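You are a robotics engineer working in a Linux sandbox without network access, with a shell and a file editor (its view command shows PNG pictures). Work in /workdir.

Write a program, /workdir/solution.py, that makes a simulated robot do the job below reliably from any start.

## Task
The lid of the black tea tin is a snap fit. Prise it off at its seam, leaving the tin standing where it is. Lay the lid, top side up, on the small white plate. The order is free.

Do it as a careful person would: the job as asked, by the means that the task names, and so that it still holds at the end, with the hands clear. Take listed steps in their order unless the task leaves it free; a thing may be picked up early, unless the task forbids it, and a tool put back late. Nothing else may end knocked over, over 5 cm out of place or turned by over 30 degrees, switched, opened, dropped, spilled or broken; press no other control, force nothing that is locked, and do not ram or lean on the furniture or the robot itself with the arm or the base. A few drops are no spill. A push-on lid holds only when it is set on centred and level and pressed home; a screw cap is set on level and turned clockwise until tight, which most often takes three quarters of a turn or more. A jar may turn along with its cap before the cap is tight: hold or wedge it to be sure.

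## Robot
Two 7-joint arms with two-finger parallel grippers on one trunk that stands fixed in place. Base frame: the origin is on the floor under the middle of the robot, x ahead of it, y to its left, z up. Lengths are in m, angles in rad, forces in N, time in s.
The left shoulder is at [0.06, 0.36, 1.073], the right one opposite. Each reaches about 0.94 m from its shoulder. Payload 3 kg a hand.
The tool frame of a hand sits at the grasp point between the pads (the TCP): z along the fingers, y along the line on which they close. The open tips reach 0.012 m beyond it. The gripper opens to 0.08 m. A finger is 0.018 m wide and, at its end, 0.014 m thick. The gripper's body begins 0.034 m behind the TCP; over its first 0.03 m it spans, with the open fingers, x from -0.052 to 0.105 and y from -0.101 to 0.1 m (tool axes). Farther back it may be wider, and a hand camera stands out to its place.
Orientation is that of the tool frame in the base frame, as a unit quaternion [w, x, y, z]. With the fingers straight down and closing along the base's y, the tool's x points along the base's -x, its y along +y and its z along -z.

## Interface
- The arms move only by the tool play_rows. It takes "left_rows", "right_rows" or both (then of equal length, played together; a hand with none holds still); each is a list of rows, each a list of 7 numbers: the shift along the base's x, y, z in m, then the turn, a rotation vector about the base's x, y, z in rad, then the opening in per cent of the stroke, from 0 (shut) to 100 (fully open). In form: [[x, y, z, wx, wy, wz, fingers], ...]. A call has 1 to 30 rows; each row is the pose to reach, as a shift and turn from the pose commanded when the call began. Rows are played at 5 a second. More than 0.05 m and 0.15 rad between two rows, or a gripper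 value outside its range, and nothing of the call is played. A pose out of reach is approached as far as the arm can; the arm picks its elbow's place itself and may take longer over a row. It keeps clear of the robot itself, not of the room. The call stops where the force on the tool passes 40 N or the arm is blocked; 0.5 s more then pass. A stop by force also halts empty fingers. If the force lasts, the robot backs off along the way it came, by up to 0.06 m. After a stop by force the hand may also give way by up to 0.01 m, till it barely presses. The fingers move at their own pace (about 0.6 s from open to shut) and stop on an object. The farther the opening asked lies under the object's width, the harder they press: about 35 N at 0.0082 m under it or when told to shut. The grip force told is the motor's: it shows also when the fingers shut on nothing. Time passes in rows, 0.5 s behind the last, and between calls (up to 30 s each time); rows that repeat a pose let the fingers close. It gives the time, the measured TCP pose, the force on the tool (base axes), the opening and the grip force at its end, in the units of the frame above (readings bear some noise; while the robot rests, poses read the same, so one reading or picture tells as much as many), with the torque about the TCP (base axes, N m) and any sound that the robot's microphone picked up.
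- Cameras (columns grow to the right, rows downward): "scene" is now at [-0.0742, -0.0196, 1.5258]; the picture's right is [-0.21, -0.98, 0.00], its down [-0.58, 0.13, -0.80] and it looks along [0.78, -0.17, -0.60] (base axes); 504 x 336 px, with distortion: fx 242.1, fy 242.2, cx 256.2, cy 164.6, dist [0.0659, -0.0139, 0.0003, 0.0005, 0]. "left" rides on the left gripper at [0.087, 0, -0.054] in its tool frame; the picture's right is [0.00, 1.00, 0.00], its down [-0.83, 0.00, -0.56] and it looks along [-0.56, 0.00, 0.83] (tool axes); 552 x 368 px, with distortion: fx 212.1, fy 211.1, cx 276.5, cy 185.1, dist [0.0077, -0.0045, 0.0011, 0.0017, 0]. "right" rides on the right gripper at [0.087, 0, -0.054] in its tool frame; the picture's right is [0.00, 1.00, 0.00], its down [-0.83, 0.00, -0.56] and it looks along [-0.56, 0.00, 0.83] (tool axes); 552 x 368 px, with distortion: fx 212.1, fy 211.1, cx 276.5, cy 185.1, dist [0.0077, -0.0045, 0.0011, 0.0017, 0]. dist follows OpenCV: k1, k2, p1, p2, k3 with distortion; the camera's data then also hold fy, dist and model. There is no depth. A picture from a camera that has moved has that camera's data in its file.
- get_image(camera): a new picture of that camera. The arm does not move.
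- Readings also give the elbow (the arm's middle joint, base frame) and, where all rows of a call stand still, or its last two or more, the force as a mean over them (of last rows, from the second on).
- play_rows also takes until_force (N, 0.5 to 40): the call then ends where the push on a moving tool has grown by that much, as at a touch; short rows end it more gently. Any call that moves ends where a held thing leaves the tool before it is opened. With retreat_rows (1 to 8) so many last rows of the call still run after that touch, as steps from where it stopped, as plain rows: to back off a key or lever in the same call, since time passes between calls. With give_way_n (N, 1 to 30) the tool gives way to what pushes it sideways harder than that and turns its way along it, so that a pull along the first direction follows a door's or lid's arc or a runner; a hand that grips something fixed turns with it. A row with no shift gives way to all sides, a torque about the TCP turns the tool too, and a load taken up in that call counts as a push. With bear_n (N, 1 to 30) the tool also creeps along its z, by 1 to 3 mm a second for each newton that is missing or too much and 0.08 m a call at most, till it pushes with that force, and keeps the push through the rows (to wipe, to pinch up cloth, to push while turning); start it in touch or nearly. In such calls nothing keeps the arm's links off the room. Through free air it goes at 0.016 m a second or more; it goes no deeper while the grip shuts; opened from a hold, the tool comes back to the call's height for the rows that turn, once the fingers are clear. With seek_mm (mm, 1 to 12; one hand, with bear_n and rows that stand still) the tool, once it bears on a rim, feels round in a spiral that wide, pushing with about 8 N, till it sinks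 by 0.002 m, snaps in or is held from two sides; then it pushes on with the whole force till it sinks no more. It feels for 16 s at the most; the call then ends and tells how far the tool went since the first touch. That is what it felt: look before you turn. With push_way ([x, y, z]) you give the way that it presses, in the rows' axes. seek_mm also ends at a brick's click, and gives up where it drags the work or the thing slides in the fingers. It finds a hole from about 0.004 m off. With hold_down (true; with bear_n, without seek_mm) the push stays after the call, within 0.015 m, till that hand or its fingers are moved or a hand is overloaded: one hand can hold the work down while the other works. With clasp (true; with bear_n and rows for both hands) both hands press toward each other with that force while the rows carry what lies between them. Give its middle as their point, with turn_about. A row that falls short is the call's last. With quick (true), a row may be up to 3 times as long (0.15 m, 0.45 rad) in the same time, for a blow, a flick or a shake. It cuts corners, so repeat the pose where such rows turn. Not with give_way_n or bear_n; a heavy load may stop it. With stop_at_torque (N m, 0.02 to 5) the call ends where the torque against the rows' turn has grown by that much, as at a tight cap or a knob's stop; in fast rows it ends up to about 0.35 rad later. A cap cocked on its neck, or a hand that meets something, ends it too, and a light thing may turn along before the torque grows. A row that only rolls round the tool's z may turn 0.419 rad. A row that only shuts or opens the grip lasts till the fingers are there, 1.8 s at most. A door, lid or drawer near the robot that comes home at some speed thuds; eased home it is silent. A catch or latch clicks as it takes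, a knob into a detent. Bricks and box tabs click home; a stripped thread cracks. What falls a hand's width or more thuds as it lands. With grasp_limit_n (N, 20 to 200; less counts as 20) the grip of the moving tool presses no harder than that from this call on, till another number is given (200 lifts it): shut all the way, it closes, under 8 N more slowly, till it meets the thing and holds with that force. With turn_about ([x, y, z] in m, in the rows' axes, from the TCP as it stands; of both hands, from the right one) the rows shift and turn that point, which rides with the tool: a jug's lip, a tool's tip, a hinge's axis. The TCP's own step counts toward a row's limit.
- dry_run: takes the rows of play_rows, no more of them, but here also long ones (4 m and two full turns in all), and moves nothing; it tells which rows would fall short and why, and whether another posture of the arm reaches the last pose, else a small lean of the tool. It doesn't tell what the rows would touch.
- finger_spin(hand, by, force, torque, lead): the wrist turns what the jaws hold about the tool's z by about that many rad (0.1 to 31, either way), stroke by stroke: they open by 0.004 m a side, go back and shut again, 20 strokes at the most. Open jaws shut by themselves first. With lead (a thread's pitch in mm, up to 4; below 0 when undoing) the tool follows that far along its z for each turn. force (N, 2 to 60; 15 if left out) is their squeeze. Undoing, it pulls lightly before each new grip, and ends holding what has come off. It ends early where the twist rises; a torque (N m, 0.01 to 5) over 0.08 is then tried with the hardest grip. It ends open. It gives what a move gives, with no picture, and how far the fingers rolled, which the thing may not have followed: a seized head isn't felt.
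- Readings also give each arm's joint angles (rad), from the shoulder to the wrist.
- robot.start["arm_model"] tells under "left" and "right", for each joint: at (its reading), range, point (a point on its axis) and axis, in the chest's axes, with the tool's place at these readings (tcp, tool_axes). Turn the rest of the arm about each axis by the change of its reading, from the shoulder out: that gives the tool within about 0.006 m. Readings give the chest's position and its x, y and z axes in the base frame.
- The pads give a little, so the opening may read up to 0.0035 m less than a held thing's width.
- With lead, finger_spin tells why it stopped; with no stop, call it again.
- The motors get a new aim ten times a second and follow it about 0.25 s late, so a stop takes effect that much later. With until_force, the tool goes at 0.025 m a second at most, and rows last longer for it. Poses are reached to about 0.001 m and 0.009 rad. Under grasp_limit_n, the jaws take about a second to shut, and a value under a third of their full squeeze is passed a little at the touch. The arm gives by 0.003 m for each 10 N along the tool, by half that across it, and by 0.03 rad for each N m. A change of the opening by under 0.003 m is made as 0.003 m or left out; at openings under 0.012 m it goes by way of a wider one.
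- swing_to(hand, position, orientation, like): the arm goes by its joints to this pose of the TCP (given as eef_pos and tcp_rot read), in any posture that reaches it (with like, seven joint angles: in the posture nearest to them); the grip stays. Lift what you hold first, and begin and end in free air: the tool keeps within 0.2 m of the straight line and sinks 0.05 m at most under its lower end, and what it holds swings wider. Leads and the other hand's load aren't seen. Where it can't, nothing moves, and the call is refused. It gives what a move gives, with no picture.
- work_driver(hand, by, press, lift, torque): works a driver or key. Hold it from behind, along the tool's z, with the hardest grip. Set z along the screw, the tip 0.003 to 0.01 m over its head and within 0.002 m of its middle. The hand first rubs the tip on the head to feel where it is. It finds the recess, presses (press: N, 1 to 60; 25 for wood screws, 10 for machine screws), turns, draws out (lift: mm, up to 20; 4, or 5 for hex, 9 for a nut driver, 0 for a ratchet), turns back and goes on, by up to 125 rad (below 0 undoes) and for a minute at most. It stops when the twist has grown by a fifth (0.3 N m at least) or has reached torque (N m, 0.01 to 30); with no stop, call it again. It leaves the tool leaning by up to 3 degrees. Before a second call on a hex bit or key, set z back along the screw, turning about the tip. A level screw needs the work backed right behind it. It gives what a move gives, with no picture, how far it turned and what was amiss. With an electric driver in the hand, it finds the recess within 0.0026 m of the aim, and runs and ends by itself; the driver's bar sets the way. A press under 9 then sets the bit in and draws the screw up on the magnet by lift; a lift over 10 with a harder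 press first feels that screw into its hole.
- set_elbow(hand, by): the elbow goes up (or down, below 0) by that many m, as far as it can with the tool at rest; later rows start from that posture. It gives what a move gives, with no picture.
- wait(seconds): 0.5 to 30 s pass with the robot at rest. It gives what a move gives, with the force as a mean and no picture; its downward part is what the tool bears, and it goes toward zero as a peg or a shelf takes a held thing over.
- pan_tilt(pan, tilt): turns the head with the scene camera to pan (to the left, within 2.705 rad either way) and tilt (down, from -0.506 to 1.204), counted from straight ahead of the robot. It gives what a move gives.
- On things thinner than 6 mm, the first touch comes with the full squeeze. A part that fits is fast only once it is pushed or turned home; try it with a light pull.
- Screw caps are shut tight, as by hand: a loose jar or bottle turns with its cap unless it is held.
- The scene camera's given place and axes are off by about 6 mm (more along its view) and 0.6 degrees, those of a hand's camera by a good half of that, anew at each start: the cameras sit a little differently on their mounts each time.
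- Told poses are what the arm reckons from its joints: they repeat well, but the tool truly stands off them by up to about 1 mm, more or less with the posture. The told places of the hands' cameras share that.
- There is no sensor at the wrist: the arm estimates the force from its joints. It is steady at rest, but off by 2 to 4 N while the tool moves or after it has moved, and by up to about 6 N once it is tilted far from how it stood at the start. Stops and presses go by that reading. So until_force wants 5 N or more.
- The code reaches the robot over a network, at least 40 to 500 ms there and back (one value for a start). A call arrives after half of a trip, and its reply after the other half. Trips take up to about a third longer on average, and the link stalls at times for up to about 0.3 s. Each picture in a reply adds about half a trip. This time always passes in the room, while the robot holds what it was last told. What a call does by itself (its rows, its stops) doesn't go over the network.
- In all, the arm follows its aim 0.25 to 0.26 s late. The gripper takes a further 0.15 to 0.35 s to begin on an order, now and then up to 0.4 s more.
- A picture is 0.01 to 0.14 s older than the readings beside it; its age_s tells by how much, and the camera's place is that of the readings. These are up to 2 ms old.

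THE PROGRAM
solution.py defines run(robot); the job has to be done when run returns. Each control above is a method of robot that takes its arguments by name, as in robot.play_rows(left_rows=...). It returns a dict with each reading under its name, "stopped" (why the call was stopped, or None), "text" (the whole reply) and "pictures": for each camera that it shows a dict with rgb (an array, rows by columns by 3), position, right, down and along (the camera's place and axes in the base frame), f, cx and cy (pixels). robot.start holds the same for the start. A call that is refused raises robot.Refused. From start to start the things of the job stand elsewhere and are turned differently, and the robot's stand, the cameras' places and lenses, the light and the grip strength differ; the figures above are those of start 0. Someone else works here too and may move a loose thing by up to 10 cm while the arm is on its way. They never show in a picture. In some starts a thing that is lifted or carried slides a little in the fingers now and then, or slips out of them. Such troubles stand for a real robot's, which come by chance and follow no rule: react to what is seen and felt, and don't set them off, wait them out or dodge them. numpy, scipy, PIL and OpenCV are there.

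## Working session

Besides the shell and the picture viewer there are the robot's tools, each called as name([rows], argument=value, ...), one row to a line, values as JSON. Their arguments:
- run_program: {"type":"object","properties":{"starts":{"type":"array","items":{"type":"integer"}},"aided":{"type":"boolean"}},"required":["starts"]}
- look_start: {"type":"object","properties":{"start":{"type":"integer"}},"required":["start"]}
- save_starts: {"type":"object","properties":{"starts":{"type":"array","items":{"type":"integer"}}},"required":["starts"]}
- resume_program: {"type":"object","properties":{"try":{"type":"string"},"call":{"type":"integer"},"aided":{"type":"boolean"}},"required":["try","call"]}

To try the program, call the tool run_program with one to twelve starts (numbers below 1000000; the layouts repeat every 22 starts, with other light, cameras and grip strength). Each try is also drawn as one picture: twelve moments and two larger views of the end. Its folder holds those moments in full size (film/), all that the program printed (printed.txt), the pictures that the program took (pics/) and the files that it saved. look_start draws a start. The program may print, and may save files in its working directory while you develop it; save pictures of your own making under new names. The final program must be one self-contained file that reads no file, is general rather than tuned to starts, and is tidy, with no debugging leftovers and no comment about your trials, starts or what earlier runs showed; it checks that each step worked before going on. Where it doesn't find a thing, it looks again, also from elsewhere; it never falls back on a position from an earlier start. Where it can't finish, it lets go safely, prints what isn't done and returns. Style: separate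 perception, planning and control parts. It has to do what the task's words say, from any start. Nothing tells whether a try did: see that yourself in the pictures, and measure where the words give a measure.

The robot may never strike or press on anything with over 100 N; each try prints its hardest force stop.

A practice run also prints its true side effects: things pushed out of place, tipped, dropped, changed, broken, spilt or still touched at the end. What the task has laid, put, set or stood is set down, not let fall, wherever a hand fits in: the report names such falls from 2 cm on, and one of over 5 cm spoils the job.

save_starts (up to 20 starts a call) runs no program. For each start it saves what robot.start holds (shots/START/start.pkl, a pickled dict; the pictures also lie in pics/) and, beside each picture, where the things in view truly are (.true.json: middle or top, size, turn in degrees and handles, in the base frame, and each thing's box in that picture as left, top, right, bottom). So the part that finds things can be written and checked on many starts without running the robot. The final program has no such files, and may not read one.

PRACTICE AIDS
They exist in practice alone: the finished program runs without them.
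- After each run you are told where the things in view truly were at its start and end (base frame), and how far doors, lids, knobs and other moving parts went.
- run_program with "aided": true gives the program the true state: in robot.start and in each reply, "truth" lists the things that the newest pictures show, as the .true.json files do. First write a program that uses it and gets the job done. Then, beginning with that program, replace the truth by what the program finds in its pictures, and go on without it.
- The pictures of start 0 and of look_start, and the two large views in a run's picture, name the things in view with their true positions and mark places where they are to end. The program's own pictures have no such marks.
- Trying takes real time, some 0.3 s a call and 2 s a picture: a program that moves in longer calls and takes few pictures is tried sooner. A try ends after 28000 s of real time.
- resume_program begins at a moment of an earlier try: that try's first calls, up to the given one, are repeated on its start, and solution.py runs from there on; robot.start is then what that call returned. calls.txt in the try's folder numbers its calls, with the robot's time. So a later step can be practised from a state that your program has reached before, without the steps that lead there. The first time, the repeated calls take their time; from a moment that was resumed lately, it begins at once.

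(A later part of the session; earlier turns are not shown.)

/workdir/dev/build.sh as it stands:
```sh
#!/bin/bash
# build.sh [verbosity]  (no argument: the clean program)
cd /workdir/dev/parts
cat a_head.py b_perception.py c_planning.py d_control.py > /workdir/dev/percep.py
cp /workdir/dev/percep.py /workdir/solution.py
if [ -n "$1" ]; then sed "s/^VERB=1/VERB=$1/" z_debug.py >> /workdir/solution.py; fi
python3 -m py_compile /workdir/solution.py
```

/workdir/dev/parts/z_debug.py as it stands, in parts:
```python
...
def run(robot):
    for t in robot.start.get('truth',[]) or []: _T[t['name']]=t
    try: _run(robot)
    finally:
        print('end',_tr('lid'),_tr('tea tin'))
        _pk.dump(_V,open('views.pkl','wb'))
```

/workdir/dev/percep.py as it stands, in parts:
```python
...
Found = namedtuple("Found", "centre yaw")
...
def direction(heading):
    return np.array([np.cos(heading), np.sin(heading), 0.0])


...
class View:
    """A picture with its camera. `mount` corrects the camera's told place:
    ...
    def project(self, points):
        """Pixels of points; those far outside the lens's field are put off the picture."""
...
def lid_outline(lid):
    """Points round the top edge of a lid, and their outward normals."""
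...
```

run_program(starts=[0,1,2,16], aided=true)

```text
start 0: the program ran to its end; ended at 385 s after 208 calls; force stops 0; side effects: none; picture: runs/030_start0/film.png
truly, at the start (base frame, m): tea tin middle [0.652, -0.298, 0.946], turned -154.0 degrees; lid middle [0.652, -0.298, 0.997], turned -154.0 degrees; side plate middle [0.728, 0.013, 0.9], turned 58.0 degrees; table spoon middle [0.64, -0.402, 0.895], turned -90.0 degrees
truly, at the end (base frame, m): tea tin middle [0.653, -0.298, 0.946], turned -153.0 degrees; lid middle [0.654, -0.298, 0.998], turned -155.0 degrees; side plate middle [0.728, 0.013, 0.9], turned 58.0 degrees
truly, parts that move: pot cabinet drawer slides from 0 (shut) to 390 (open) mm: 0 at the start, 0 to 0 on the way, 0 at the end; gas range oven dial turns from 0 (shut) to 260 (open) degrees: 0 at the start, 0 to 0 on the way, 0 at the end
#8 stage right heading -64 pitch 0  t17
  #17 jaws 0 right o73.0 g35 z0.9778 ez-0.4 ey-0.0 Fz-1.1 lid(652 -298 988-1006 y-154 t0)
  #19 t34 play_rows ['heard: pop'] lid(653 -298 989-1008 y-154 t1)
  #35 !! Trouble ('no hand can take the lid to the plate',)
  #41 v14 find lid camz 1.27: none
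#46 stage right heading -64 pitch 80 0.006 t85
  #52 v19 find lid camz 1.10: none
  #52 !! Trouble ('the lid is no longer where it was seen',)
  #58 v22 find lid camz 1.53: none
#63 stage right heading -64 pitch 80 0.006 t116
  #69 v27 find lid camz 1.10: none
  #69 !! Trouble ('the lid is no longer where it was seen',)
  #77 !! Trouble ('no hand can take the lid to the plate',)
  #83 v35 find lid camz 1.27: none
#88 stage right heading -63 pitch 80 0.006 t164
  #94 v40 find lid camz 1.10: none
  #94 !! Trouble ('the lid is no longer where it was seen',)
  #102 !! Trouble ('no hand can take the lid to the plate',)
  #108 !! Trouble ('no hand can take the lid to the plate',)
  #114 v52 find lid camz 1.27: none
#119 stage right heading -64 pitch 80 0.006 t227
  #127 v57 find lid camz 1.10: none
  #127 !! Trouble ('the lid is no longer where it was seen',)
  #135 !! Trouble ('no hand can take the lid to the plate',)
  #141 v65 find lid camz 1.27: none
#146 stage right heading -64 pitch 80 0.006 t275
  #152 v70 find lid camz 1.10: none
  #152 !! Trouble ('the lid is no longer where it was seen',)
  #158 v73 find lid camz 1.53: none
#163 stage right heading -64 pitch 80 0.006 t305
  #169 v78 find lid camz 1.10: none
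  #169 !! Trouble ('the lid is no longer where it was seen',)
  #175 v81 find lid camz 1.53: none
#180 stage right heading -64 pitch 80 0.006 t335
  #188 v86 find lid camz 1.10: none
  #188 !! Trouble ('the lid is no longer where it was seen',)
  #194 v89 find lid camz 1.53: none
#199 stage right heading -64 pitch 80 0.006 t368
  #205 v94 find lid camz 1.10: none
  #205 !! Trouble ('the lid is no longer where it was seen',)
Not done: the lid is not laid on the plate; the lid is no longer where it was seen.
end lid(654 -298 989-1007 y-155 t0) tea(653 -298 890-1003 y-153 t0)

start 1: the program ran to its end; ended at 118 s after 72 calls; force stops 0; side effects: none; picture: runs/030_start1/film.png
truly, at the start (base frame, m): tea tin middle [0.742, -0.035, 0.946], turned 178.0 degrees; lid middle [0.742, -0.035, 0.997], turned 178.0 degrees; side plate middle [0.816, 0.237, 0.9], turned 109.0 degrees; table spoon middle [0.639, -0.302, 0.895], turned -90.0 degrees; gas range oven dial middle [0.555, 0.498, 0.803], turned to 0.0 degrees (shut 0.0, open 260.0)
truly, at the end (base frame, m): tea tin middle [0.742, -0.036, 0.946], turned 179.0 degrees; lid middle [0.809, 0.238, 0.905], turned 171.0 degrees; side plate middle [0.816, 0.237, 0.9], turned 109.0 degrees
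truly, parts that move: gas range oven dial turns from 0 (shut) to 260 (open) degrees: 0 at the start, 0 to 0 on the way, 0 at the end; pot cabinet drawer slides from 0 (shut) to 390 (open) mm: 0 at the start, 0 to 0 on the way, 0 at the end
#8 stage right heading -2 pitch 0  t15
  #17 jaws 0 right o73.2 g34 z0.9785 ez0.3 ey-0.2 Fz-0.5 lid(742 -36 988-1006 y178 t0)
  #19 t31 play_rows ['heard: pop'] lid(743 -36 989-1008 y177 t1)
#36 stage left heading -0 pitch 80 0.006 t59
  #50 jaws 0 left o76.9 g34 z1.0194 ez0.5 ey0.4 Fz1.4 lid(741 -36 989-1007 y179 t0)
  #53 jaws 0 left o76.9 g34 z1.0185 ez2.1 ey0.9 Fz2.7 lid(742 -36 989-1007 y179 t0)
  #61 t99 play_rows ['stopped in row 13 (left hand): the force on the tool changed by as much as was asked; the commanded pose now l'] lid(809 238 896-914 y171 t0)
  #69 v17 find lid camz 1.51: none
end lid(809 238 896-914 y171 t0) tea(742 -36 890-1003 y179 t0)

start 2: the program ran to its end; ended at 129 s after 76 calls; force stops 0; side effects: none; picture: runs/030_start2/film.png
truly, at the start (base frame, m): tea tin middle [0.711, -0.149, 0.946], turned -57.0 degrees; lid middle [0.711, -0.149, 0.997], turned -57.0 degrees; side plate middle [0.719, 0.056, 0.9], turned -20.0 degrees; table spoon middle [0.736, -0.402, 0.895], turned -90.0 degrees; gas range oven dial middle [0.555, 0.398, 0.803], turned to 0.0 degrees (shut 0.0, open 260.0)
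truly, at the end (base frame, m): tea tin middle [0.711, -0.151, 0.946], turned -59.0 degrees; lid middle [0.715, 0.052, 0.905], turned 31.0 degrees; side plate middle [0.719, 0.056, 0.9], turned -20.0 degrees
truly, parts that move: gas range oven dial turns from 0 (shut) to 260 (open) degrees: 0 at the start, 0 to 0 on the way, 0 at the end; pot cabinet drawer slides from 0 (shut) to 390 (open) mm: 0 at the start, 0 to 0 on the way, 0 at the end
  #8 v3 find lid camz 1.27: none
#12 stage left heading -57 pitch 0  t20
  #22 jaws 0 left o73.1 g30 z0.9778 ez-0.4 ey-0.4 Fz-6.4 lid(711 -149 988-1006 y-57 t0)
  #24 t39 play_rows ['heard: pop'] lid(711 -150 989-1008 y-59 t1)
  #41 v12 find lid camz 1.27: none
#45 stage right heading -57 pitch 80 0.006 t73
  #54 jaws 0 right o77.0 g29 z1.0189 ez-0.0 ey-0.5 Fz-1.3 lid(711 -151 989-1008 y-58 t0)
  #57 jaws 0 right o77.0 g29 z1.0184 ez2.0 ey-0.4 Fz2.1 lid(711 -151 989-1007 y-58 t0)
  #65 t108 play_rows ['stopped in row 14 (right hand): the force on the tool changed by as much as was asked; the commanded pose now '] lid(715 52 896-914 y31 t0)
  #73 v21 find lid camz 1.52: none
  #75 v24 find lid camz 1.27: none
end lid(715 52 896-914 y31 t0) tea(711 -151 890-1003 y-59 t0)

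start 16: the program ran to its end; ended at 229 s after 116 calls; force stops 0; side effects: none; picture: runs/030_start16/film.png
truly, at the start (base frame, m): tea tin middle [0.961, -0.273, 0.946], turned -53.0 degrees; lid middle [0.961, -0.273, 0.997], turned -53.0 degrees; side plate middle [0.845, 0.181, 0.9], turned 107.0 degrees
truly, at the end (base frame, m): tea tin middle [0.96, -0.273, 0.946], turned -54.0 degrees; lid middle [0.842, 0.181, 0.905], turned -13.0 degrees; side plate middle [0.845, 0.181, 0.9], turned 107.0 degrees
truly, parts that move: pot cabinet drawer slides from 0 (shut) to 390 (open) mm: 0 at the start, 0 to 0 on the way, 0 at the end
#8 stage right heading 37 pitch 0  t17
  #17 jaws 0 right o73.4 g29 z0.9783 ez0.0 ey0.2 Fz2.3 lid(961 -273 988-1006 y-53 t0)
  #19 t34 play_rows ['heard: pop'] lid(961 -273 989-1008 y-53 t0)
  #33 v9 find lid camz 1.55: none
#38 stage right heading 35 pitch 38 0.014 t68
  #47 jaws 0 right o76.8 g29 z1.0198 ez-0.0 ey0.1 Fz1.4 lid(960 -273 989-1007 y-55 t0)
  #50 jaws 0 right o76.8 g29 z1.0189 ez1.6 ey0.4 Fz4.8 lid(960 -273 989-1007 y-55 t0)
  #57 t105 play_rows ['stopped in row 14 (right hand): the force on the tool changed by as much as was asked; the commanded pose now '] lid(720 0 890-908 y-27 t0)
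  #65 v17 find lid camz 1.55: none
  #68 v19 find lid camz 1.28: none
#68 stage left heading -28 pitch 80 0.006 t128
  #75 v23 find lid camz 1.00: none
  #75 !! Trouble ('the lid is no longer where it was seen',)
  #81 v26 find lid camz 1.55: none
  #84 v28 find lid camz 1.28: none
#84 stage left heading -27 pitch 80 0.006 t165
  #94 jaws 0 left o76.8 g29 z0.9199 ez-0.0 ey-0.1 Fz0.3 lid(721 1 890-908 y-26 t0)
  #97 jaws 0 left o76.8 g29 z0.9189 ez1.5 ey0.1 Fz3.7 lid(721 1 890-908 y-26 t0)
  #105 t207 play_rows ['stopped in row 14 (left hand): the force on the tool changed by as much as was asked; the commanded pose now l'] lid(842 181 896-914 y-13 t0)
  #113 v36 find lid camz 1.55: none
  #115 v39 find lid camz 1.28: none
end lid(842 181 896-914 y-13 t0) tea(960 -273 890-1003 y-54 t0)
```

```bash
cd /workdir; ls runs/030_start0 | head -20; cat > dev/vv.py <<'EOF'
import sys,pickle,numpy as np,cv2
sys.path.insert(0,'/workdir/dev')
import percep as P
def load(run):
    return pickle.load(open('/workdir/runs/%s/views.pkl'%run,'rb'))
def view(rec):
    name,pic,pos,axes,free,a,t,r=rec
    v=P.View(pic); v.position=pos; v.axes=axes; v.free=free.astype(np.float32); return v
def draw(rec):
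    name,pic,pos,axes,free,a,t,r=rec
    v=view(rec); im=np.ascontiguousarray(pic['rgb'][...,::-1]).astype(np.uint8).copy()
    im[~free]=im[~free]//2+np.array([0,0,60],np.uint8)
    im=cv2.resize(im,None,fx=2,fy=2,interpolation=cv2.INTER_CUBIC)
    def pts(p,c):
        for u in v.project(p): cv2.circle(im,(int(u[0]*2+1),int(u[1]*2+1)),1,c,-1)
    if name=='lid':
        if t: pts(P.lid_outline(P.Found(np.array([*t['centre'][:2],t['foot_top_z'][1]]),np.radians(t['yaw'])))[0][::2],(0,255,0))
        if r: pts(P.lid_outline(P.Found(*r))[0][1::2],(0,0,255))
    else:
        ring=np.array([P.direction(a) for a in np.arange(0,6.28,.1)])*P.PLATE_RADIUS
        if t: pts(np.array([*t['centre'][:2],P.PLATE_RIM])+ring[::2],(0,255,0))
        if r: pts(r[0]+ring[1::2],(0,0,255))
    return im
if __name__=='__main__':
    ims=[]
    for spec in sys.argv[1:]:
        run,idx=spec.split(':'); V=load(run)
        for i in idx.split(','):
            im=draw(V[int(i)]); im=cv2.resize(im,(828,552),interpolation=cv2.INTER_AREA); cv2.putText(im,'%s v%s %s'%(run,i,V[int(i)][0]),(5,18),0,.6,(0,255,255),2); ims.append(im)
    if len(ims)%2 and len(ims)>1: ims.append(ims[0]*0)
    cv2.imwrite('/workdir/pics/vv.png',np.vstack([np.hstack(ims[i:i+2]) for i in range(0,len(ims),2)]))
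EOF
python3 dev/vv.py 030_start0:14,19 030_start16:23,19
```

```text
calls.txt
film
film.png
pics
printed.txt
solution.py
views.pkl
```

View /workdir/pics/vv.png

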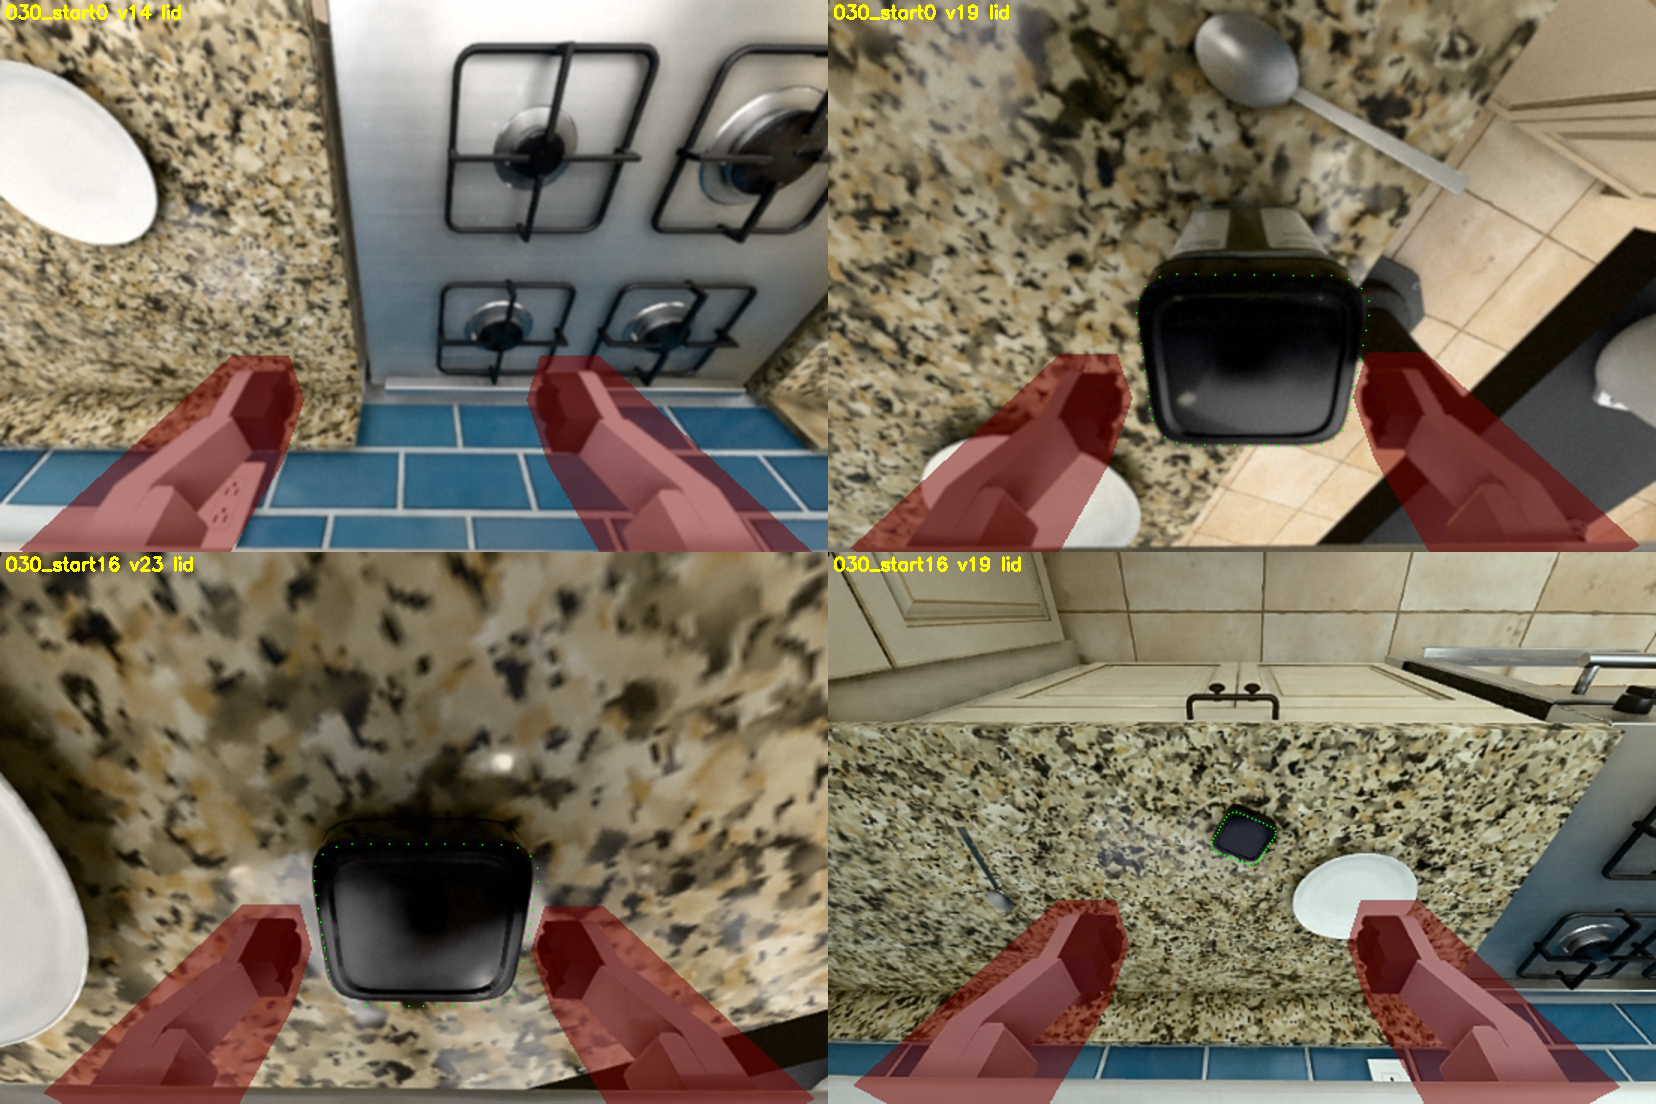

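```bash
cd /workdir; python3 - <<'EOF'
import sys; sys.path.insert(0,'dev')
import vv,numpy as np
V=vv.load('030_start0')
for i,(name,pic,pos,axes,free,a,t,r) in enumerate(V[:36]):
    print(i,name,np.round(pos,2),None if r is None else (np.round(r[0],3),round(np.degrees(r[1]))), t and t['centre'])
EOF
python3 dev/vv.py 030_start0:9,10,13,15
```

```text
0 side plate [-0.07 -0.02  1.53] (array([0.748, 0.018, 0.909]), 0) [0.728, 0.013, 0.9]
1 side plate [0.49 0.02 1.27] (array([0.726, 0.014, 0.909]), 0) [0.728, 0.013, 0.9]
2 lid [-0.07 -0.02  1.53] (array([ 0.667, -0.296,  1.006]), 26) [0.652, -0.298, 0.997]
3 lid [ 0.41 -0.3   1.27] (array([ 0.649, -0.298,  1.006]), 26) [0.652, -0.298, 0.997]
4 lid [ 0.57 -0.15  1.29] (array([ 0.651, -0.296,  1.006]), 26) [0.652, -0.298, 0.997]
5 lid [ 0.59 -0.17  1.14] (array([ 0.651, -0.294,  1.006]), 25) [0.652, -0.298, 0.997]
6 lid [ 0.6  -0.18  1.06] (array([ 0.65 , -0.292,  1.006]), 26) [0.652, -0.298, 0.997]
7 side plate [-0.07 -0.02  1.53] (array([0.749, 0.018, 0.909]), 0) [0.728, 0.013, 0.9]
8 side plate [0.49 0.02 1.27] (array([0.726, 0.014, 0.909]), 0) [0.728, 0.013, 0.9]
9 lid [-0.07 -0.02  1.53] (array([1.125, 0.429, 1.007]), -9) [0.654, -0.298, 0.998]
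10 lid [0.63 0.41 1.27] (array([1.097, 0.361, 1.007]), -1) [0.654, -0.298, 0.998]
11 side plate [-0.07 -0.02  1.53] (array([0.749, 0.017, 0.909]), 0) [0.728, 0.013, 0.9]
12 side plate [0.49 0.02 1.27] (array([0.726, 0.013, 0.909]), 0) [0.728, 0.013, 0.9]
13 lid [-0.07 -0.02  1.53] (array([1.131, 0.434, 1.007]), -7) [0.654, -0.298, 0.998]
14 lid [0.63 0.41 1.27] None [0.654, -0.298, 0.998]
15 lid [ 0.48 -0.31  1.27] (array([ 0.65 , -0.298,  1.007]), 26) [0.654, -0.298, 0.998]
16 lid [ 0.39 -0.3   1.27] (array([ 0.648, -0.297,  1.007]), 26) [0.654, -0.298, 0.998]
17 lid [ 0.64 -0.28  1.27] (array([ 0.655, -0.296,  1.007]), 25) [0.654, -0.298, 0.998]
18 lid [ 0.69 -0.37  1.14] (array([ 0.657, -0.298,  1.007]), 26) [0.654, -0.298, 0.998]
19 lid [ 0.69 -0.37  1.1 ] None [0.654, -0.298, 0.998]
20 side plate [-0.07 -0.02  1.53] (array([0.749, 0.018, 0.909]), 0) [0.728, 0.013, 0.9]
21 side plate [0.49 0.02 1.27] (array([0.726, 0.014, 0.909]), 0) [0.728, 0.013, 0.9]
22 lid [-0.07 -0.02  1.53] None [0.654, -0.298, 0.998]
23 lid [ 0.48 -0.31  1.27] (array([ 0.651, -0.298,  1.007]), 25) [0.654, -0.298, 0.998]
24 lid [ 0.39 -0.3   1.27] (array([ 0.647, -0.297,  1.007]), 26) [0.654, -0.298, 0.998]
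25 lid [ 0.64 -0.28  1.27] (array([ 0.655, -0.297,  1.007]), 25) [0.654, -0.298, 0.998]
26 lid [ 0.69 -0.37  1.14] (array([ 0.657, -0.298,  1.007]), 26) [0.654, -0.298, 0.998]
27 lid [ 0.69 -0.37  1.1 ] None [0.654, -0.298, 0.998]
28 side plate [-0.07 -0.02  1.53] (array([0.749, 0.018, 0.909]), 0) [0.728, 0.013, 0.9]
29 side plate [0.49 0.02 1.27] (array([0.726, 0.014, 0.909]), 0) [0.728, 0.013, 0.9]
30 lid [-0.07 -0.02  1.53] (array([1.128, 0.419, 1.007]), 18) [0.654, -0.298, 0.998]
31 lid [0.63 0.4  1.27] (array([1.094, 0.363, 1.007]), -1) [0.654, -0.298, 0.998]
32 side plate [-0.07 -0.02  1.53] (array([0.749, 0.018, 0.909]), 0) [0.728, 0.013, 0.9]
33 side plate [0.49 0.02 1.27] (array([0.726, 0.013, 0.909]), 0) [0.728, 0.013, 0.9]
34 lid [-0.07 -0.02  1.53] (array([1.13 , 0.423, 1.007]), 21) [0.654, -0.298, 0.998]
35 lid [0.63 0.41 1.27] None [0.654, -0.298, 0.998]
```

View /workdir/pics/vv.png

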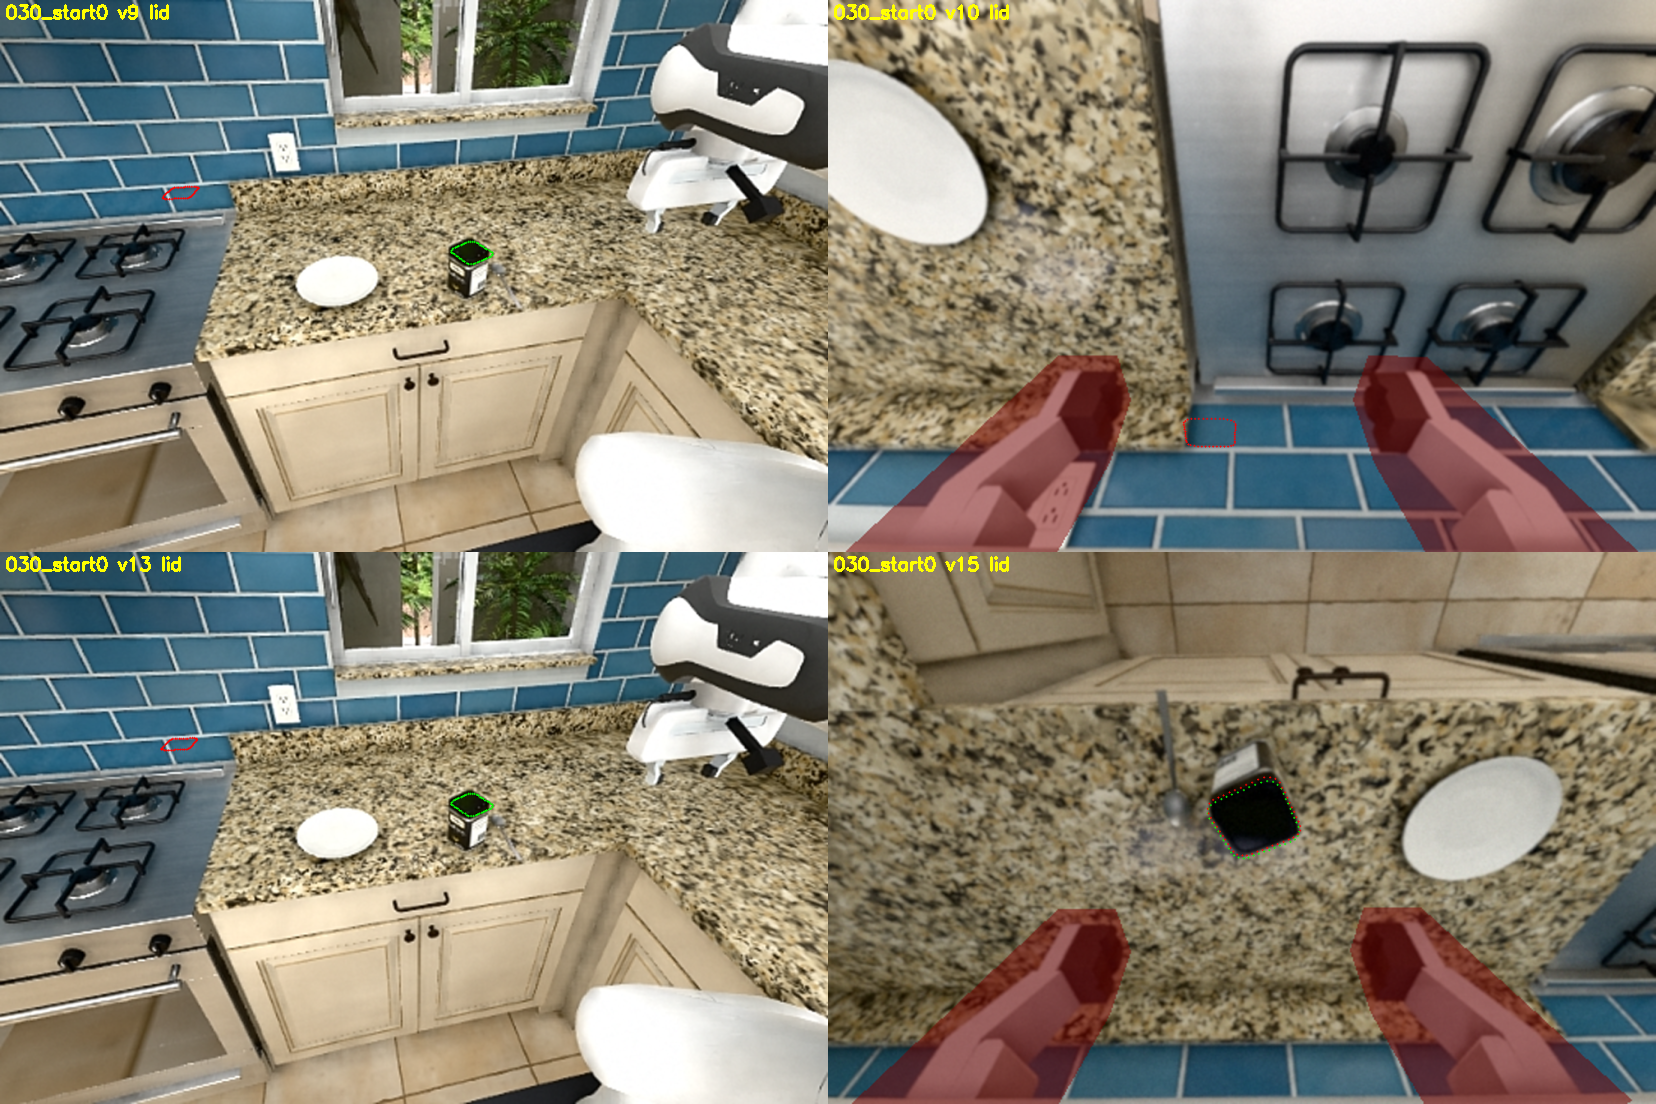

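```bash
cd /workdir; python3 - <<'EOF'
s=open('dev/parts/z_debug.py').read()
s=s.replace("VERB=1\n","VERB=1\n_LOG=[]\ndef _log(*a): _LOG.append(' '.join(str(x) for x in a))\n")
s=s.replace("print(","_log(")
s=s.replace("        _pk.dump(_V,open('views.pkl','wb'))","        _pk.dump(_V,open('views.pkl','wb')); open('log.txt','w').write('\\n'.join(_LOG)+'\\n')\n        print('troubles',sum('!!' in l for l in _LOG))")
open('dev/parts/z_debug.py','w').write(s)
EOF
dev/build.sh 2
```

```text
(no output)
```

run_program(starts=[3,5,6,7,8,9,10,11,12,13,14,15], aided=true)

```text
start 3: the program ran to its end; ended at 129 s after 69 calls; force stops 0; side effects: none; picture: runs/031_start3/film.png
truly, at the start (base frame, m): tea tin middle [0.737, -0.021, 0.946], turned 20.0 degrees; lid middle [0.737, -0.021, 0.997], turned 20.0 degrees; side plate middle [0.969, 0.244, 0.9], turned -52.0 degrees; table spoon middle [0.802, -0.226, 0.895], turned -90.0 degrees
truly, at the end (base frame, m): tea tin middle [0.738, -0.02, 0.946], turned 19.0 degrees; lid middle [0.966, 0.245, 0.905], turned -8.0 degrees; side plate middle [0.969, 0.244, 0.9], turned -52.0 degrees
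truly, parts that move: pot cabinet drawer slides from 0 (shut) to 390 (open) mm: 0 at the start, 0 to 0 on the way, 0 at the end
troubles 0

start 5: the program ran to its end; ended at 643 s after 364 calls; force stops 2, the hardest at 40 N; side effects: tea tin was pushed out of place; picture: runs/031_start5/film.png
truly, at the start (base frame, m): tea tin middle [0.727, -0.117, 0.946], turned 135.0 degrees; lid middle [0.727, -0.117, 0.997], turned 135.0 degrees; side plate middle [0.789, 0.239, 0.9], turned -178.0 degrees; table spoon middle [0.706, -0.352, 0.895], turned -90.0 degrees
truly, at the end (base frame, m): tea tin middle [0.767, -0.08, 0.946], turned 134.0 degrees; lid middle [0.767, -0.08, 0.997], turned 133.0 degrees; side plate middle [0.789, 0.239, 0.9], turned -178.0 degrees
truly, parts that move: pot cabinet drawer slides from 0 (shut) to 390 (open) mm: 0 at the start, 0 to 0 on the way, 0 at the end
Not done: the lid is not prised off or laid on the plate; the fingers missed the lid.
troubles 7

start 6: the program ran to its end; ended at 306 s after 156 calls; force stops 0; side effects: none; picture: runs/031_start6/film.png
truly, at the start (base frame, m): tea tin middle [0.81, -0.063, 0.946], turned 23.0 degrees; lid middle [0.81, -0.063, 0.997], turned 23.0 degrees; side plate middle [0.688, 0.249, 0.9], turned 93.0 degrees; table spoon middle [0.802, -0.196, 0.895], turned -90.0 degrees; gas range oven dial middle [0.555, 0.447, 0.803], turned to 0.0 degrees (shut 0.0, open 260.0)
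truly, at the end (base frame, m): tea tin middle [0.81, -0.063, 0.946], turned 23.0 degrees; lid middle [0.81, -0.063, 0.997], turned 23.0 degrees; side plate middle [0.688, 0.249, 0.9], turned 93.0 degrees
truly, parts that move: gas range oven dial turns from 0 (shut) to 260 (open) degrees: 0 at the start, 0 to 0 on the way, 0 at the end
Not done: the lid is not prised off or laid on the plate; the lid is no longer where it was seen.
troubles 14

start 7: the program ran to its end; ended at 642 s after 363 calls; force stops 0; side effects: tea tin was pushed out of place; picture: runs/031_start7/film.png
truly, at the start (base frame, m): tea tin middle [0.748, -0.297, 0.946], turned 162.0 degrees; lid middle [0.748, -0.297, 0.997], turned 162.0 degrees; side plate middle [0.674, 0.063, 0.9], turned -134.0 degrees
truly, at the end (base frame, m): tea tin middle [0.675, -0.455, 0.946], turned 139.0 degrees; lid middle [0.675, -0.455, 0.997], turned 140.0 degrees; side plate middle [0.674, 0.063, 0.9], turned -134.0 degrees
truly, parts that move: pot cabinet drawer slides from 0 (shut) to 390 (open) mm: 0 at the start, 0 to 0 on the way, 0 at the end
Not done: the lid is not prised off or laid on the plate; no hand reaches the tin's seam.
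troubles 10

start 8: the program ran to its end; ended at 222 s after 114 calls; force stops 0; side effects: none; picture: runs/031_start8/film.png
truly, at the start (base frame, m): tea tin middle [0.817, -0.173, 0.946], turned -123.0 degrees; lid middle [0.817, -0.173, 0.997], turned -123.0 degrees; side plate middle [0.944, 0.137, 0.9], turned -72.0 degrees; table spoon middle [0.802, -0.304, 0.895], turned -90.0 degrees
truly, at the end (base frame, m): tea tin middle [0.845, -0.139, 0.946], turned -123.0 degrees; lid middle [0.945, 0.136, 0.905], turned -104.0 degrees; side plate middle [0.944, 0.137, 0.9], turned -72.0 degrees
truly, parts that move: pot cabinet drawer slides from 0 (shut) to 390 (open) mm: 0 at the start, 0 to 0 on the way, 0 at the end
troubles 2

start 9: the program ran to its end; ended at 380 s after 173 calls; force stops 0; side effects: tea tin tipped; tea tin was pushed out of place; tea tin/cap was dropped, not set down; picture: runs/031_start9/film.png
truly, at the start (base frame, m): tea tin middle [0.667, 0.093, 0.946], turned -136.0 degrees; lid middle [0.667, 0.093, 0.997], turned -136.0 degrees; side plate middle [0.954, 0.226, 0.9], turned -79.0 degrees; gas range oven dial middle [0.605, 0.498, 0.803], turned to 0.0 degrees (shut 0.0, open 260.0)
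truly, at the end (base frame, m): tea tin middle [0.731, 0.024, 0.929], turned -138.0 degrees; lid middle [0.765, -0.014, 0.931], turned -138.0 degrees; side plate middle [0.954, 0.226, 0.9], turned -79.0 degrees
truly, parts that move: gas range oven dial turns from 0 (shut) to 260 (open) degrees: 0 at the start, 0 to 0 on the way, 0 at the end; pot cabinet drawer slides from 0 (shut) to 390 (open) mm: 0 at the start, 0 to 0 on the way, 0 at the end
Not done: the lid is not prised off or laid on the plate; no hand reaches the tin's seam.
troubles 13

start 10: the program ran to its end; ended at 128 s after 68 calls; force stops 0; side effects: none; picture: runs/031_start10/film.png
truly, at the start (base frame, m): tea tin middle [0.829, -0.031, 0.946], turned 54.0 degrees; lid middle [0.829, -0.031, 0.997], turned 54.0 degrees; side plate middle [0.842, 0.275, 0.9], turned 10.0 degrees; table spoon middle [0.802, -0.174, 0.895], turned -90.0 degrees; gas range oven dial middle [0.555, 0.447, 0.803], turned to 0.0 degrees (shut 0.0, open 260.0)
truly, at the end (base frame, m): tea tin middle [0.832, -0.032, 0.946], turned 54.0 degrees; lid middle [0.838, 0.277, 0.905], turned 84.0 degrees; side plate middle [0.842, 0.275, 0.9], turned 10.0 degrees
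truly, parts that move: gas range oven dial turns from 0 (shut) to 260 (open) degrees: 0 at the start, 0 to 0 on the way, 0 at the end; pot cabinet drawer slides from 0 (shut) to 390 (open) mm: 0 at the start, 0 to 0 on the way, 0 at the end; gas range front right knob turns from 0 (shut) to 160 (open) degrees: 0 at the start, 0 to 0 on the way, 0 at the end
troubles 0

start 11: the program ran to its end; ended at 404 s after 208 calls; force stops 3, the hardest at 40 N; side effects: tea tin was pushed out of place; picture: runs/031_start11/film.png
truly, at the start (base frame, m): tea tin middle [0.723, -0.128, 0.946], turned 149.0 degrees; lid middle [0.723, -0.128, 0.997], turned 149.0 degrees; side plate middle [0.689, 0.185, 0.9], turned -47.0 degrees
truly, at the end (base frame, m): tea tin middle [0.687, -0.208, 0.946], turned 153.0 degrees; lid middle [0.687, -0.208, 0.997], turned 154.0 degrees; side plate middle [0.689, 0.185, 0.9], turned -47.0 degrees
truly, parts that move: pot cabinet drawer slides from 0 (shut) to 390 (open) mm: 0 at the start, 0 to 0 on the way, 0 at the end
Not done: the lid is not prised off or laid on the plate; no hand reaches the tin's seam.
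troubles 12

start 12: the program ran to its end; ended at 494 s after 234 calls; force stops 1, the hardest at 40 N; side effects: none; picture: runs/031_start12/film.png
truly, at the start (base frame, m): tea tin middle [0.677, -0.078, 0.946], turned 36.0 degrees; lid middle [0.677, -0.078, 0.997], turned 36.0 degrees; side plate middle [0.948, 0.119, 0.9], turned -134.0 degrees
truly, at the end (base frame, m): tea tin middle [0.673, -0.126, 0.946], turned 50.0 degrees; lid middle [0.942, 0.12, 0.905], turned 75.0 degrees; side plate middle [0.948, 0.119, 0.9], turned -134.0 degrees
truly, parts that move: pot cabinet drawer slides from 0 (shut) to 390 (open) mm: 0 at the start, 0 to 0 on the way, 0 at the end
troubles 3

start 13: the program ran to its end; ended at 124 s after 66 calls; force stops 0; side effects: none; picture: runs/031_start13/film.png
truly, at the start (base frame, m): tea tin middle [0.835, -0.183, 0.946], turned 73.0 degrees; lid middle [0.835, -0.183, 0.997], turned 73.0 degrees; side plate middle [0.803, 0.12, 0.9], turned 21.0 degrees
truly, at the end (base frame, m): tea tin middle [0.838, -0.182, 0.946], turned 73.0 degrees; lid middle [0.803, 0.12, 0.905], turned 122.0 degrees; side plate middle [0.803, 0.12, 0.9], turned 20.0 degrees
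truly, parts that move: pot cabinet drawer slides from 0 (shut) to 390 (open) mm: 0 at the start, 0 to 0 on the way, 0 at the end; gas range oven dial turns from 0 (shut) to 260 (open) degrees: 0 at the start, 0 to 0 on the way, 0 at the end
troubles 0

start 14: the program ran to its end; ended at 118 s after 73 calls; force stops 0; side effects: none; picture: runs/031_start14/film.png
truly, at the start (base frame, m): tea tin middle [0.785, -0.074, 0.946], turned -132.0 degrees; lid middle [0.785, -0.074, 0.997], turned -132.0 degrees; side plate middle [0.697, 0.211, 0.9], turned 125.0 degrees; table spoon middle [0.802, -0.321, 0.895], turned -90.0 degrees; pot cabinet drawer middle [0.762, -0.168, 0.762], slid to 0.0 (shut 0.0, open 0.39)
truly, at the end (base frame, m): tea tin middle [0.784, -0.073, 0.946], turned -132.0 degrees; lid middle [0.695, 0.211, 0.905], turned -104.0 degrees; side plate middle [0.697, 0.211, 0.9], turned 125.0 degrees
truly, parts that move: pot cabinet drawer slides from 0 (shut) to 390 (open) mm: 0 at the start, 0 to 0 on the way, 0 at the end; gas range oven dial turns from 0 (shut) to 260 (open) degrees: 0 at the start, 0 to 0 on the way, 0 at the end; gas range front right knob turns from 0 (shut) to 160 (open) degrees: 0 at the start, 0 to 0 on the way, 0 at the end
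troubles 0

start 15: the program ran to its end; ended at 435 s after 247 calls; force stops 0; side effects: none; picture: runs/031_start15/film.png
truly, at the start (base frame, m): tea tin middle [0.804, -0.251, 0.946], turned 137.0 degrees; lid middle [0.804, -0.251, 0.997], turned 137.0 degrees; side plate middle [0.932, 0.117, 0.9], turned -53.0 degrees
truly, at the end (base frame, m): tea tin middle [0.805, -0.253, 0.946], turned 140.0 degrees; lid middle [0.805, -0.252, 0.998], turned 139.0 degrees; side plate middle [0.932, 0.117, 0.9], turned -53.0 degrees
truly, parts that move: pot cabinet drawer slides from 0 (shut) to 390 (open) mm: 0 at the start, 0 to 0 on the way, 0 at the end
Not done: the lid is not laid on the plate; the lid is no longer where it was seen.
troubles 13
```

```bash
cd /workdir; for s in 5 9 11; do echo == $s; grep -v "find side" runs/031_start$s/log.txt | head -42 | cut -c1-170; done
```

```text
== 5
  #5 v2 find lid camz 1.53: err 23.0 -8.8 yaw 1.2
  #8 v3 find lid camz 1.27: err -1.2 0.1 yaw -1.3
#8 stage right heading 44 pitch 0  t15
  #10 v4 find lid camz 1.29: err -0.3 0.0 yaw -0.0
  #12 v5 find lid camz 1.13: err -0.3 0.2 yaw -0.2
  #14 v6 find lid camz 1.06: err -2.8 -1.9 yaw -0.0
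  #17 jaws 0 right o73.1 g34 z0.9786 ez0.4 ey-0.0 Fz-1.6 lid(726 -116 988-1006 y135 t0)
  #18 t30 play_rows ['heard: pop'] lid(727 -116 988-1007 y135 t1)
  #22 jaws 95 right o76.4 g0 z0.9809 ez0.0 ey-0.1 Fz-0.8 lid(727 -117 989-1010 y136 t2)
  #25 jaws 100 right o80.0 g0 z0.9781 ez0.2 ey-0.0 Fz1.4 lid(726 -117 989-1007 y136 t0)
  #32 v9 find lid camz 1.53: err 30.4 -9.8 yaw -0.4
  #35 v10 find lid camz 1.27: err -0.8 0.4 yaw -1.7
#35 stage left heading -46 pitch 70 0.006 t58
  #38 v11 find lid camz 1.27: err -0.0 -1.7 yaw 0.0
  #40 v12 find lid camz 1.14: err 0.7 -2.3 yaw -0.1
  #42 v13 find lid camz 1.10: err 0.8 -2.3 yaw 0.1
  #45 t77 play_rows ['heard: snap'] lid(745 -98 984-1021 y135 t13)
  #45 jaws 0 left o0.0 g27 z1.0331 ez13.2 ey5.4 Fz19.6 lid(745 -98 984-1021 y135 t13)
  #46 jaws 100 left o80.0 g0 z1.0328 ez12.9 ey5.2 Fz0.8 lid(727 -116 988-1006 y135 t0)
  #48 jaws 0 left o0.0 g25 z1.0199 ez2.5 ey1.7 Fz4.9 lid(731 -113 988-1006 y135 t0)
  #48 !! Trouble ('the fingers missed the lid',)
  #49 jaws 100 left o79.6 g0 z1.0199 ez2.5 ey1.7 Fz0.4 lid(731 -114 988-1006 y135 t0)
  #55 v16 find lid camz 1.53: err 24.9 -10.3 yaw 1.6
  #58 v17 find lid camz 1.27: err -2.1 0.1 yaw -2.4
#58 stage right heading 43 pitch 0  t104
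  #60 v18 find lid camz 1.29: err -0.9 -0.2 yaw -0.1
  #62 v19 find lid camz 1.13: err -0.5 0.0 yaw -0.3
  #66 v20 find lid camz 1.06: err -2.8 -1.9 yaw 0.2
  #69 jaws 0 right o73.1 g35 z0.9780 ez-0.2 ey-0.1 Fz-1.5 lid(730 -114 988-1006 y135 t0)
  #71 t122 play_rows ['heard: pop'] lid(731 -114 989-1008 y134 t1)
  #75 jaws 95 right o76.6 g0 z0.9811 ez-0.3 ey0.1 Fz-1.3 lid(731 -114 989-1011 y134 t2)
  #78 jaws 100 right o79.6 g0 z0.9783 ez-0.1 ey0.5 Fz0.6 lid(731 -115 989-1007 y134 t0)
  #85 v23 find lid camz 1.53: err 24.2 -9.1 yaw 2.5
  #88 v24 find lid camz 1.27: err -1.9 1.1 yaw -0.9
#88 stage left heading -47 pitch 70 0.006 t151
  #91 v25 find lid camz 1.27: err 0.1 -1.4 yaw 0.4
  #93 v26 find lid camz 1.14: err 0.9 -2.0 yaw -0.2
  #95 v27 find lid camz 1.10: err 0.6 -2.4 yaw 0.3
  #98 jaws 0 left o0.0 g21 z1.0325 ez12.6 ey4.0 Fz17.4 lid(749 -95 986-1020 y135 t11)
  #99 jaws 100 left o79.8 g0 z1.0324 ez12.5 ey3.5 Fz-1.3 lid(731 -115 989-1007 y135 t0)
  #101 t176 play_rows ['heard: snap'] lid(750 -95 984-1021 y136 t14)
  #101 jaws 0 left o0.0 g17 z1.0341 ez16.7 ey5.2 Fz23.0 lid(750 -95 984-1021 y136 t14)
== 9
  #5 v2 find lid camz 1.53: err -11.0 -3.1 yaw -0.1
  #7 v3 find lid camz 1.28: err -6.9 -2.2 yaw 0.1
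#7 stage left heading -46 pitch 0  t15
  #9 v4 find lid camz 1.29: err -0.3 0.4 yaw -0.8
  #11 v5 find lid camz 1.14: err -2.6 1.8 yaw 0.7
  #13 v6 find lid camz 1.06: err -4.4 3.3 yaw 0.5
  #16 jaws 0 left o72.8 g32 z0.9781 ez-0.1 ey0.1 Fz2.0 lid(667 93 988-1006 y-136 t0)
  #18 t36 play_rows ['heard: pop'] lid(668 93 989-1009 y-137 t1)
  #22 jaws 95 left o75.7 g0 z0.9828 ez0.0 ey0.0 Fz2.0 lid(669 92 988-1012 y-136 t3)
  #25 jaws 100 left o79.6 g0 z0.9794 ez-0.4 ey0.3 Fz3.6 lid(668 92 989-1007 y-136 t0)
  #32 v9 find lid camz 1.53: err -7.2 -2.4 yaw 0.1
  #34 v10 find lid camz 1.28: err -4.9 -2.3 yaw -0.1
#34 stage left heading 44 pitch 46 0.006 t66
  #36 v11 find lid camz 1.30: err -1.1 0.6 yaw 0.1
  #40 v12 find lid camz 1.17: err -1.3 -0.2 yaw 0.4
  #43 v13 find lid camz 1.13: err -1.3 -0.2 yaw 0.0
  #46 t88 play_rows ['heard: snap'] lid(691 67 982-1024 y-138 t17)
  #46 jaws 0 left o0.0 g18 z1.0366 ez16.3 ey-1.1 Fz34.2 lid(691 67 982-1024 y-138 t17)
  #47 jaws 100 left o79.8 g0 z1.0407 ez20.4 ey-0.0 Fz7.2 lid(715 42 967-1029 y-138 t35)
  #48 !! Trouble ('the left hand did not get where it should (fell short)',)
  #56 v16 find lid camz 1.53: none
  #59 v17 find lid camz 1.27: err 356.7 439.8 yaw -38.9
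  #62 v18 find lid camz 1.28: err 376.7 460.3 yaw -40.5
  #62 !! Trouble ("no hand reaches the tin's seam",)
  #66 v21 find lid camz 1.53: none
  #69 v22 find lid camz 1.27: err 357.4 438.7 yaw -38.8
  #72 v23 find lid camz 1.28: err 377.5 459.5 yaw -40.7
  #72 !! Trouble ("no hand reaches the tin's seam",)
  #76 v26 find lid camz 1.53: none
  #79 v27 find lid camz 1.27: err 355.9 440.3 yaw -38.3
  #82 v28 find lid camz 1.28: err 377.1 459.7 yaw -41.7
  #82 !! Trouble ("no hand reaches the tin's seam",)
  #86 v31 find lid camz 1.53: none
  #89 v32 find lid camz 1.27: err 357.2 440.0 yaw -38.8
  #92 v33 find lid camz 1.28: err 377.3 459.8 yaw -41.7
  #92 !! Trouble ("no hand reaches the tin's seam",)
  #96 v36 find lid camz 1.53: none
  #99 v37 find lid camz 1.27: err 357.0 439.1 yaw -38.8
  #102 v38 find lid camz 1.28: err 376.0 460.3 yaw -40.8
  #102 !! Trouble ("no hand reaches the tin's seam",)
  #106 v41 find lid camz 1.53: none
  #109 v42 find lid camz 1.27: err 357.7 438.5 yaw -38.9
== 11
  #5 v2 find lid camz 1.51: err -21.4 11.9 yaw -1.8
  #8 v3 find lid camz 1.27: err -3.5 -2.1 yaw -0.4
#8 stage right heading 59 pitch 0  t18
  #10 v4 find lid camz 1.29: err -0.5 -1.5 yaw 0.1
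  #12 v5 find lid camz 1.13: err 0.2 -1.8 yaw 0.3
  #14 v6 find lid camz 1.06: err -0.5 -4.0 yaw -0.5
  #17 jaws 0 right o73.2 g40 z0.9781 ez-0.1 ey0.0 Fz-4.7 lid(724 -128 988-1007 y149 t0)
  #20 t38 play_rows ['heard: pop'] lid(724 -129 989-1008 y150 t1)
  #24 jaws 95 right o74.4 g6 z0.9825 ez-0.2 ey-0.2 Fz-3.5 lid(725 -129 989-1011 y151 t2)
  #27 jaws 100 right o80.1 g0 z0.9791 ez-0.6 ey-0.4 Fz-2.0 lid(724 -129 989-1007 y151 t0)
  #34 v9 find lid camz 1.51: err -20.7 12.1 yaw -1.6
  #37 v10 find lid camz 1.27: err -4.9 -2.3 yaw 1.4
#37 stage left heading -28 pitch 70 0.006 t69
  #40 v11 find lid camz 1.28: err 0.4 1.5 yaw -0.6
  #43 v12 find lid camz 1.15: err 1.4 1.2 yaw 0.4
  #46 v13 find lid camz 1.11: err 1.1 1.1 yaw 0.1
  #51 t93 play_rows ['stops so far: 1, the hardest at 40 N', 'stopped in row 1 (left hand): the force on the tool passed its limit at 40 N (the readings are from after th
  #51 jaws 0 left o0.0 g28 z1.0330 ez0.0 ey0.0 Fz1.0 lid(718 -142 989-1007 y150 t0)
  #52 t96 play_rows ['stops so far: 1, the hardest at 40 N'] lid(718 -142 989-1007 y150 t0)
  #52 jaws 100 left o79.8 g0 z1.0342 ez1.2 ey0.2 Fz0.5 lid(718 -142 989-1007 y150 t0)
  #53 t100 play_rows ['stops so far: 1, the hardest at 40 N'] lid(717 -142 989-1008 y150 t0)
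  #54 t103 play_rows ['stops so far: 1, the hardest at 40 N'] lid(706 -162 987-1012 y155 t3)
  #54 jaws 0 left o0.0 g31 z1.0213 ez3.9 ey0.7 Fz5.7 lid(706 -162 987-1012 y155 t3)
  #54 !! Trouble ('the fingers missed the lid',)
  #55 t105 play_rows ['stops so far: 1, the hardest at 40 N'] lid(703 -169 989-1007 y155 t0)
  #55 jaws 100 left o79.8 g0 z1.0214 ez4.0 ey0.5 Fz2.6 lid(703 -169 989-1007 y155 t0)
  #56 t107 play_rows ['stops so far: 1, the hardest at 40 N'] lid(703 -169 989-1007 y155 t0)
  #57 t109 play_rows ['stops so far: 1, the hardest at 40 N'] lid(703 -169 989-1007 y155 t0)
  #58 t114 swing_to ['stops so far: 1, the hardest at 40 N'] lid(703 -169 989-1007 y155 t0)
  #60 t117 play_rows ['stops so far: 1, the hardest at 40 N'] lid(703 -169 989-1007 y155 t0)
  #61 v16 find lid camz 1.51: err -20.1 11.1 yaw 2.4
  #62 t121 play_rows ['stops so far: 1, the hardest at 40 N'] lid(703 -169 989-1007 y155 t0)
  #63 t124 play_rows ['stops so far: 1, the hardest at 40 N'] lid(703 -169 989-1007 y155 t0)
  #64 v17 find lid camz 1.27: err -4.4 -2.2 yaw -1.3
#64 stage left heading -26 pitch 70 0.006 t124
  #65 t128 play_rows ['stops so far: 1, the hardest at 40 N'] lid(703 -169 989-1007 y155 t0)
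  #66 t133 swing_to ['stops so far: 1, the hardest at 40 N'] lid(703 -169 989-1007 y155 t0)
  #67 v18 find lid camz 1.28: err 0.7 1.7 yaw 0.3
  #68 t136 play_rows ['stops so far: 1, the hardest at 40 N'] lid(703 -169 989-1007 y155 t0)
  #69 v19 find lid camz 1.15: err 1.1 1.4 yaw 0.4
  #70 t138 play_rows ['stops so far: 1, the hardest at 40 N'] lid(703 -169 989-1007 y155 t0)
  #71 v20 find lid camz 1.11: err 0.9 1.3 yaw -0.1
```

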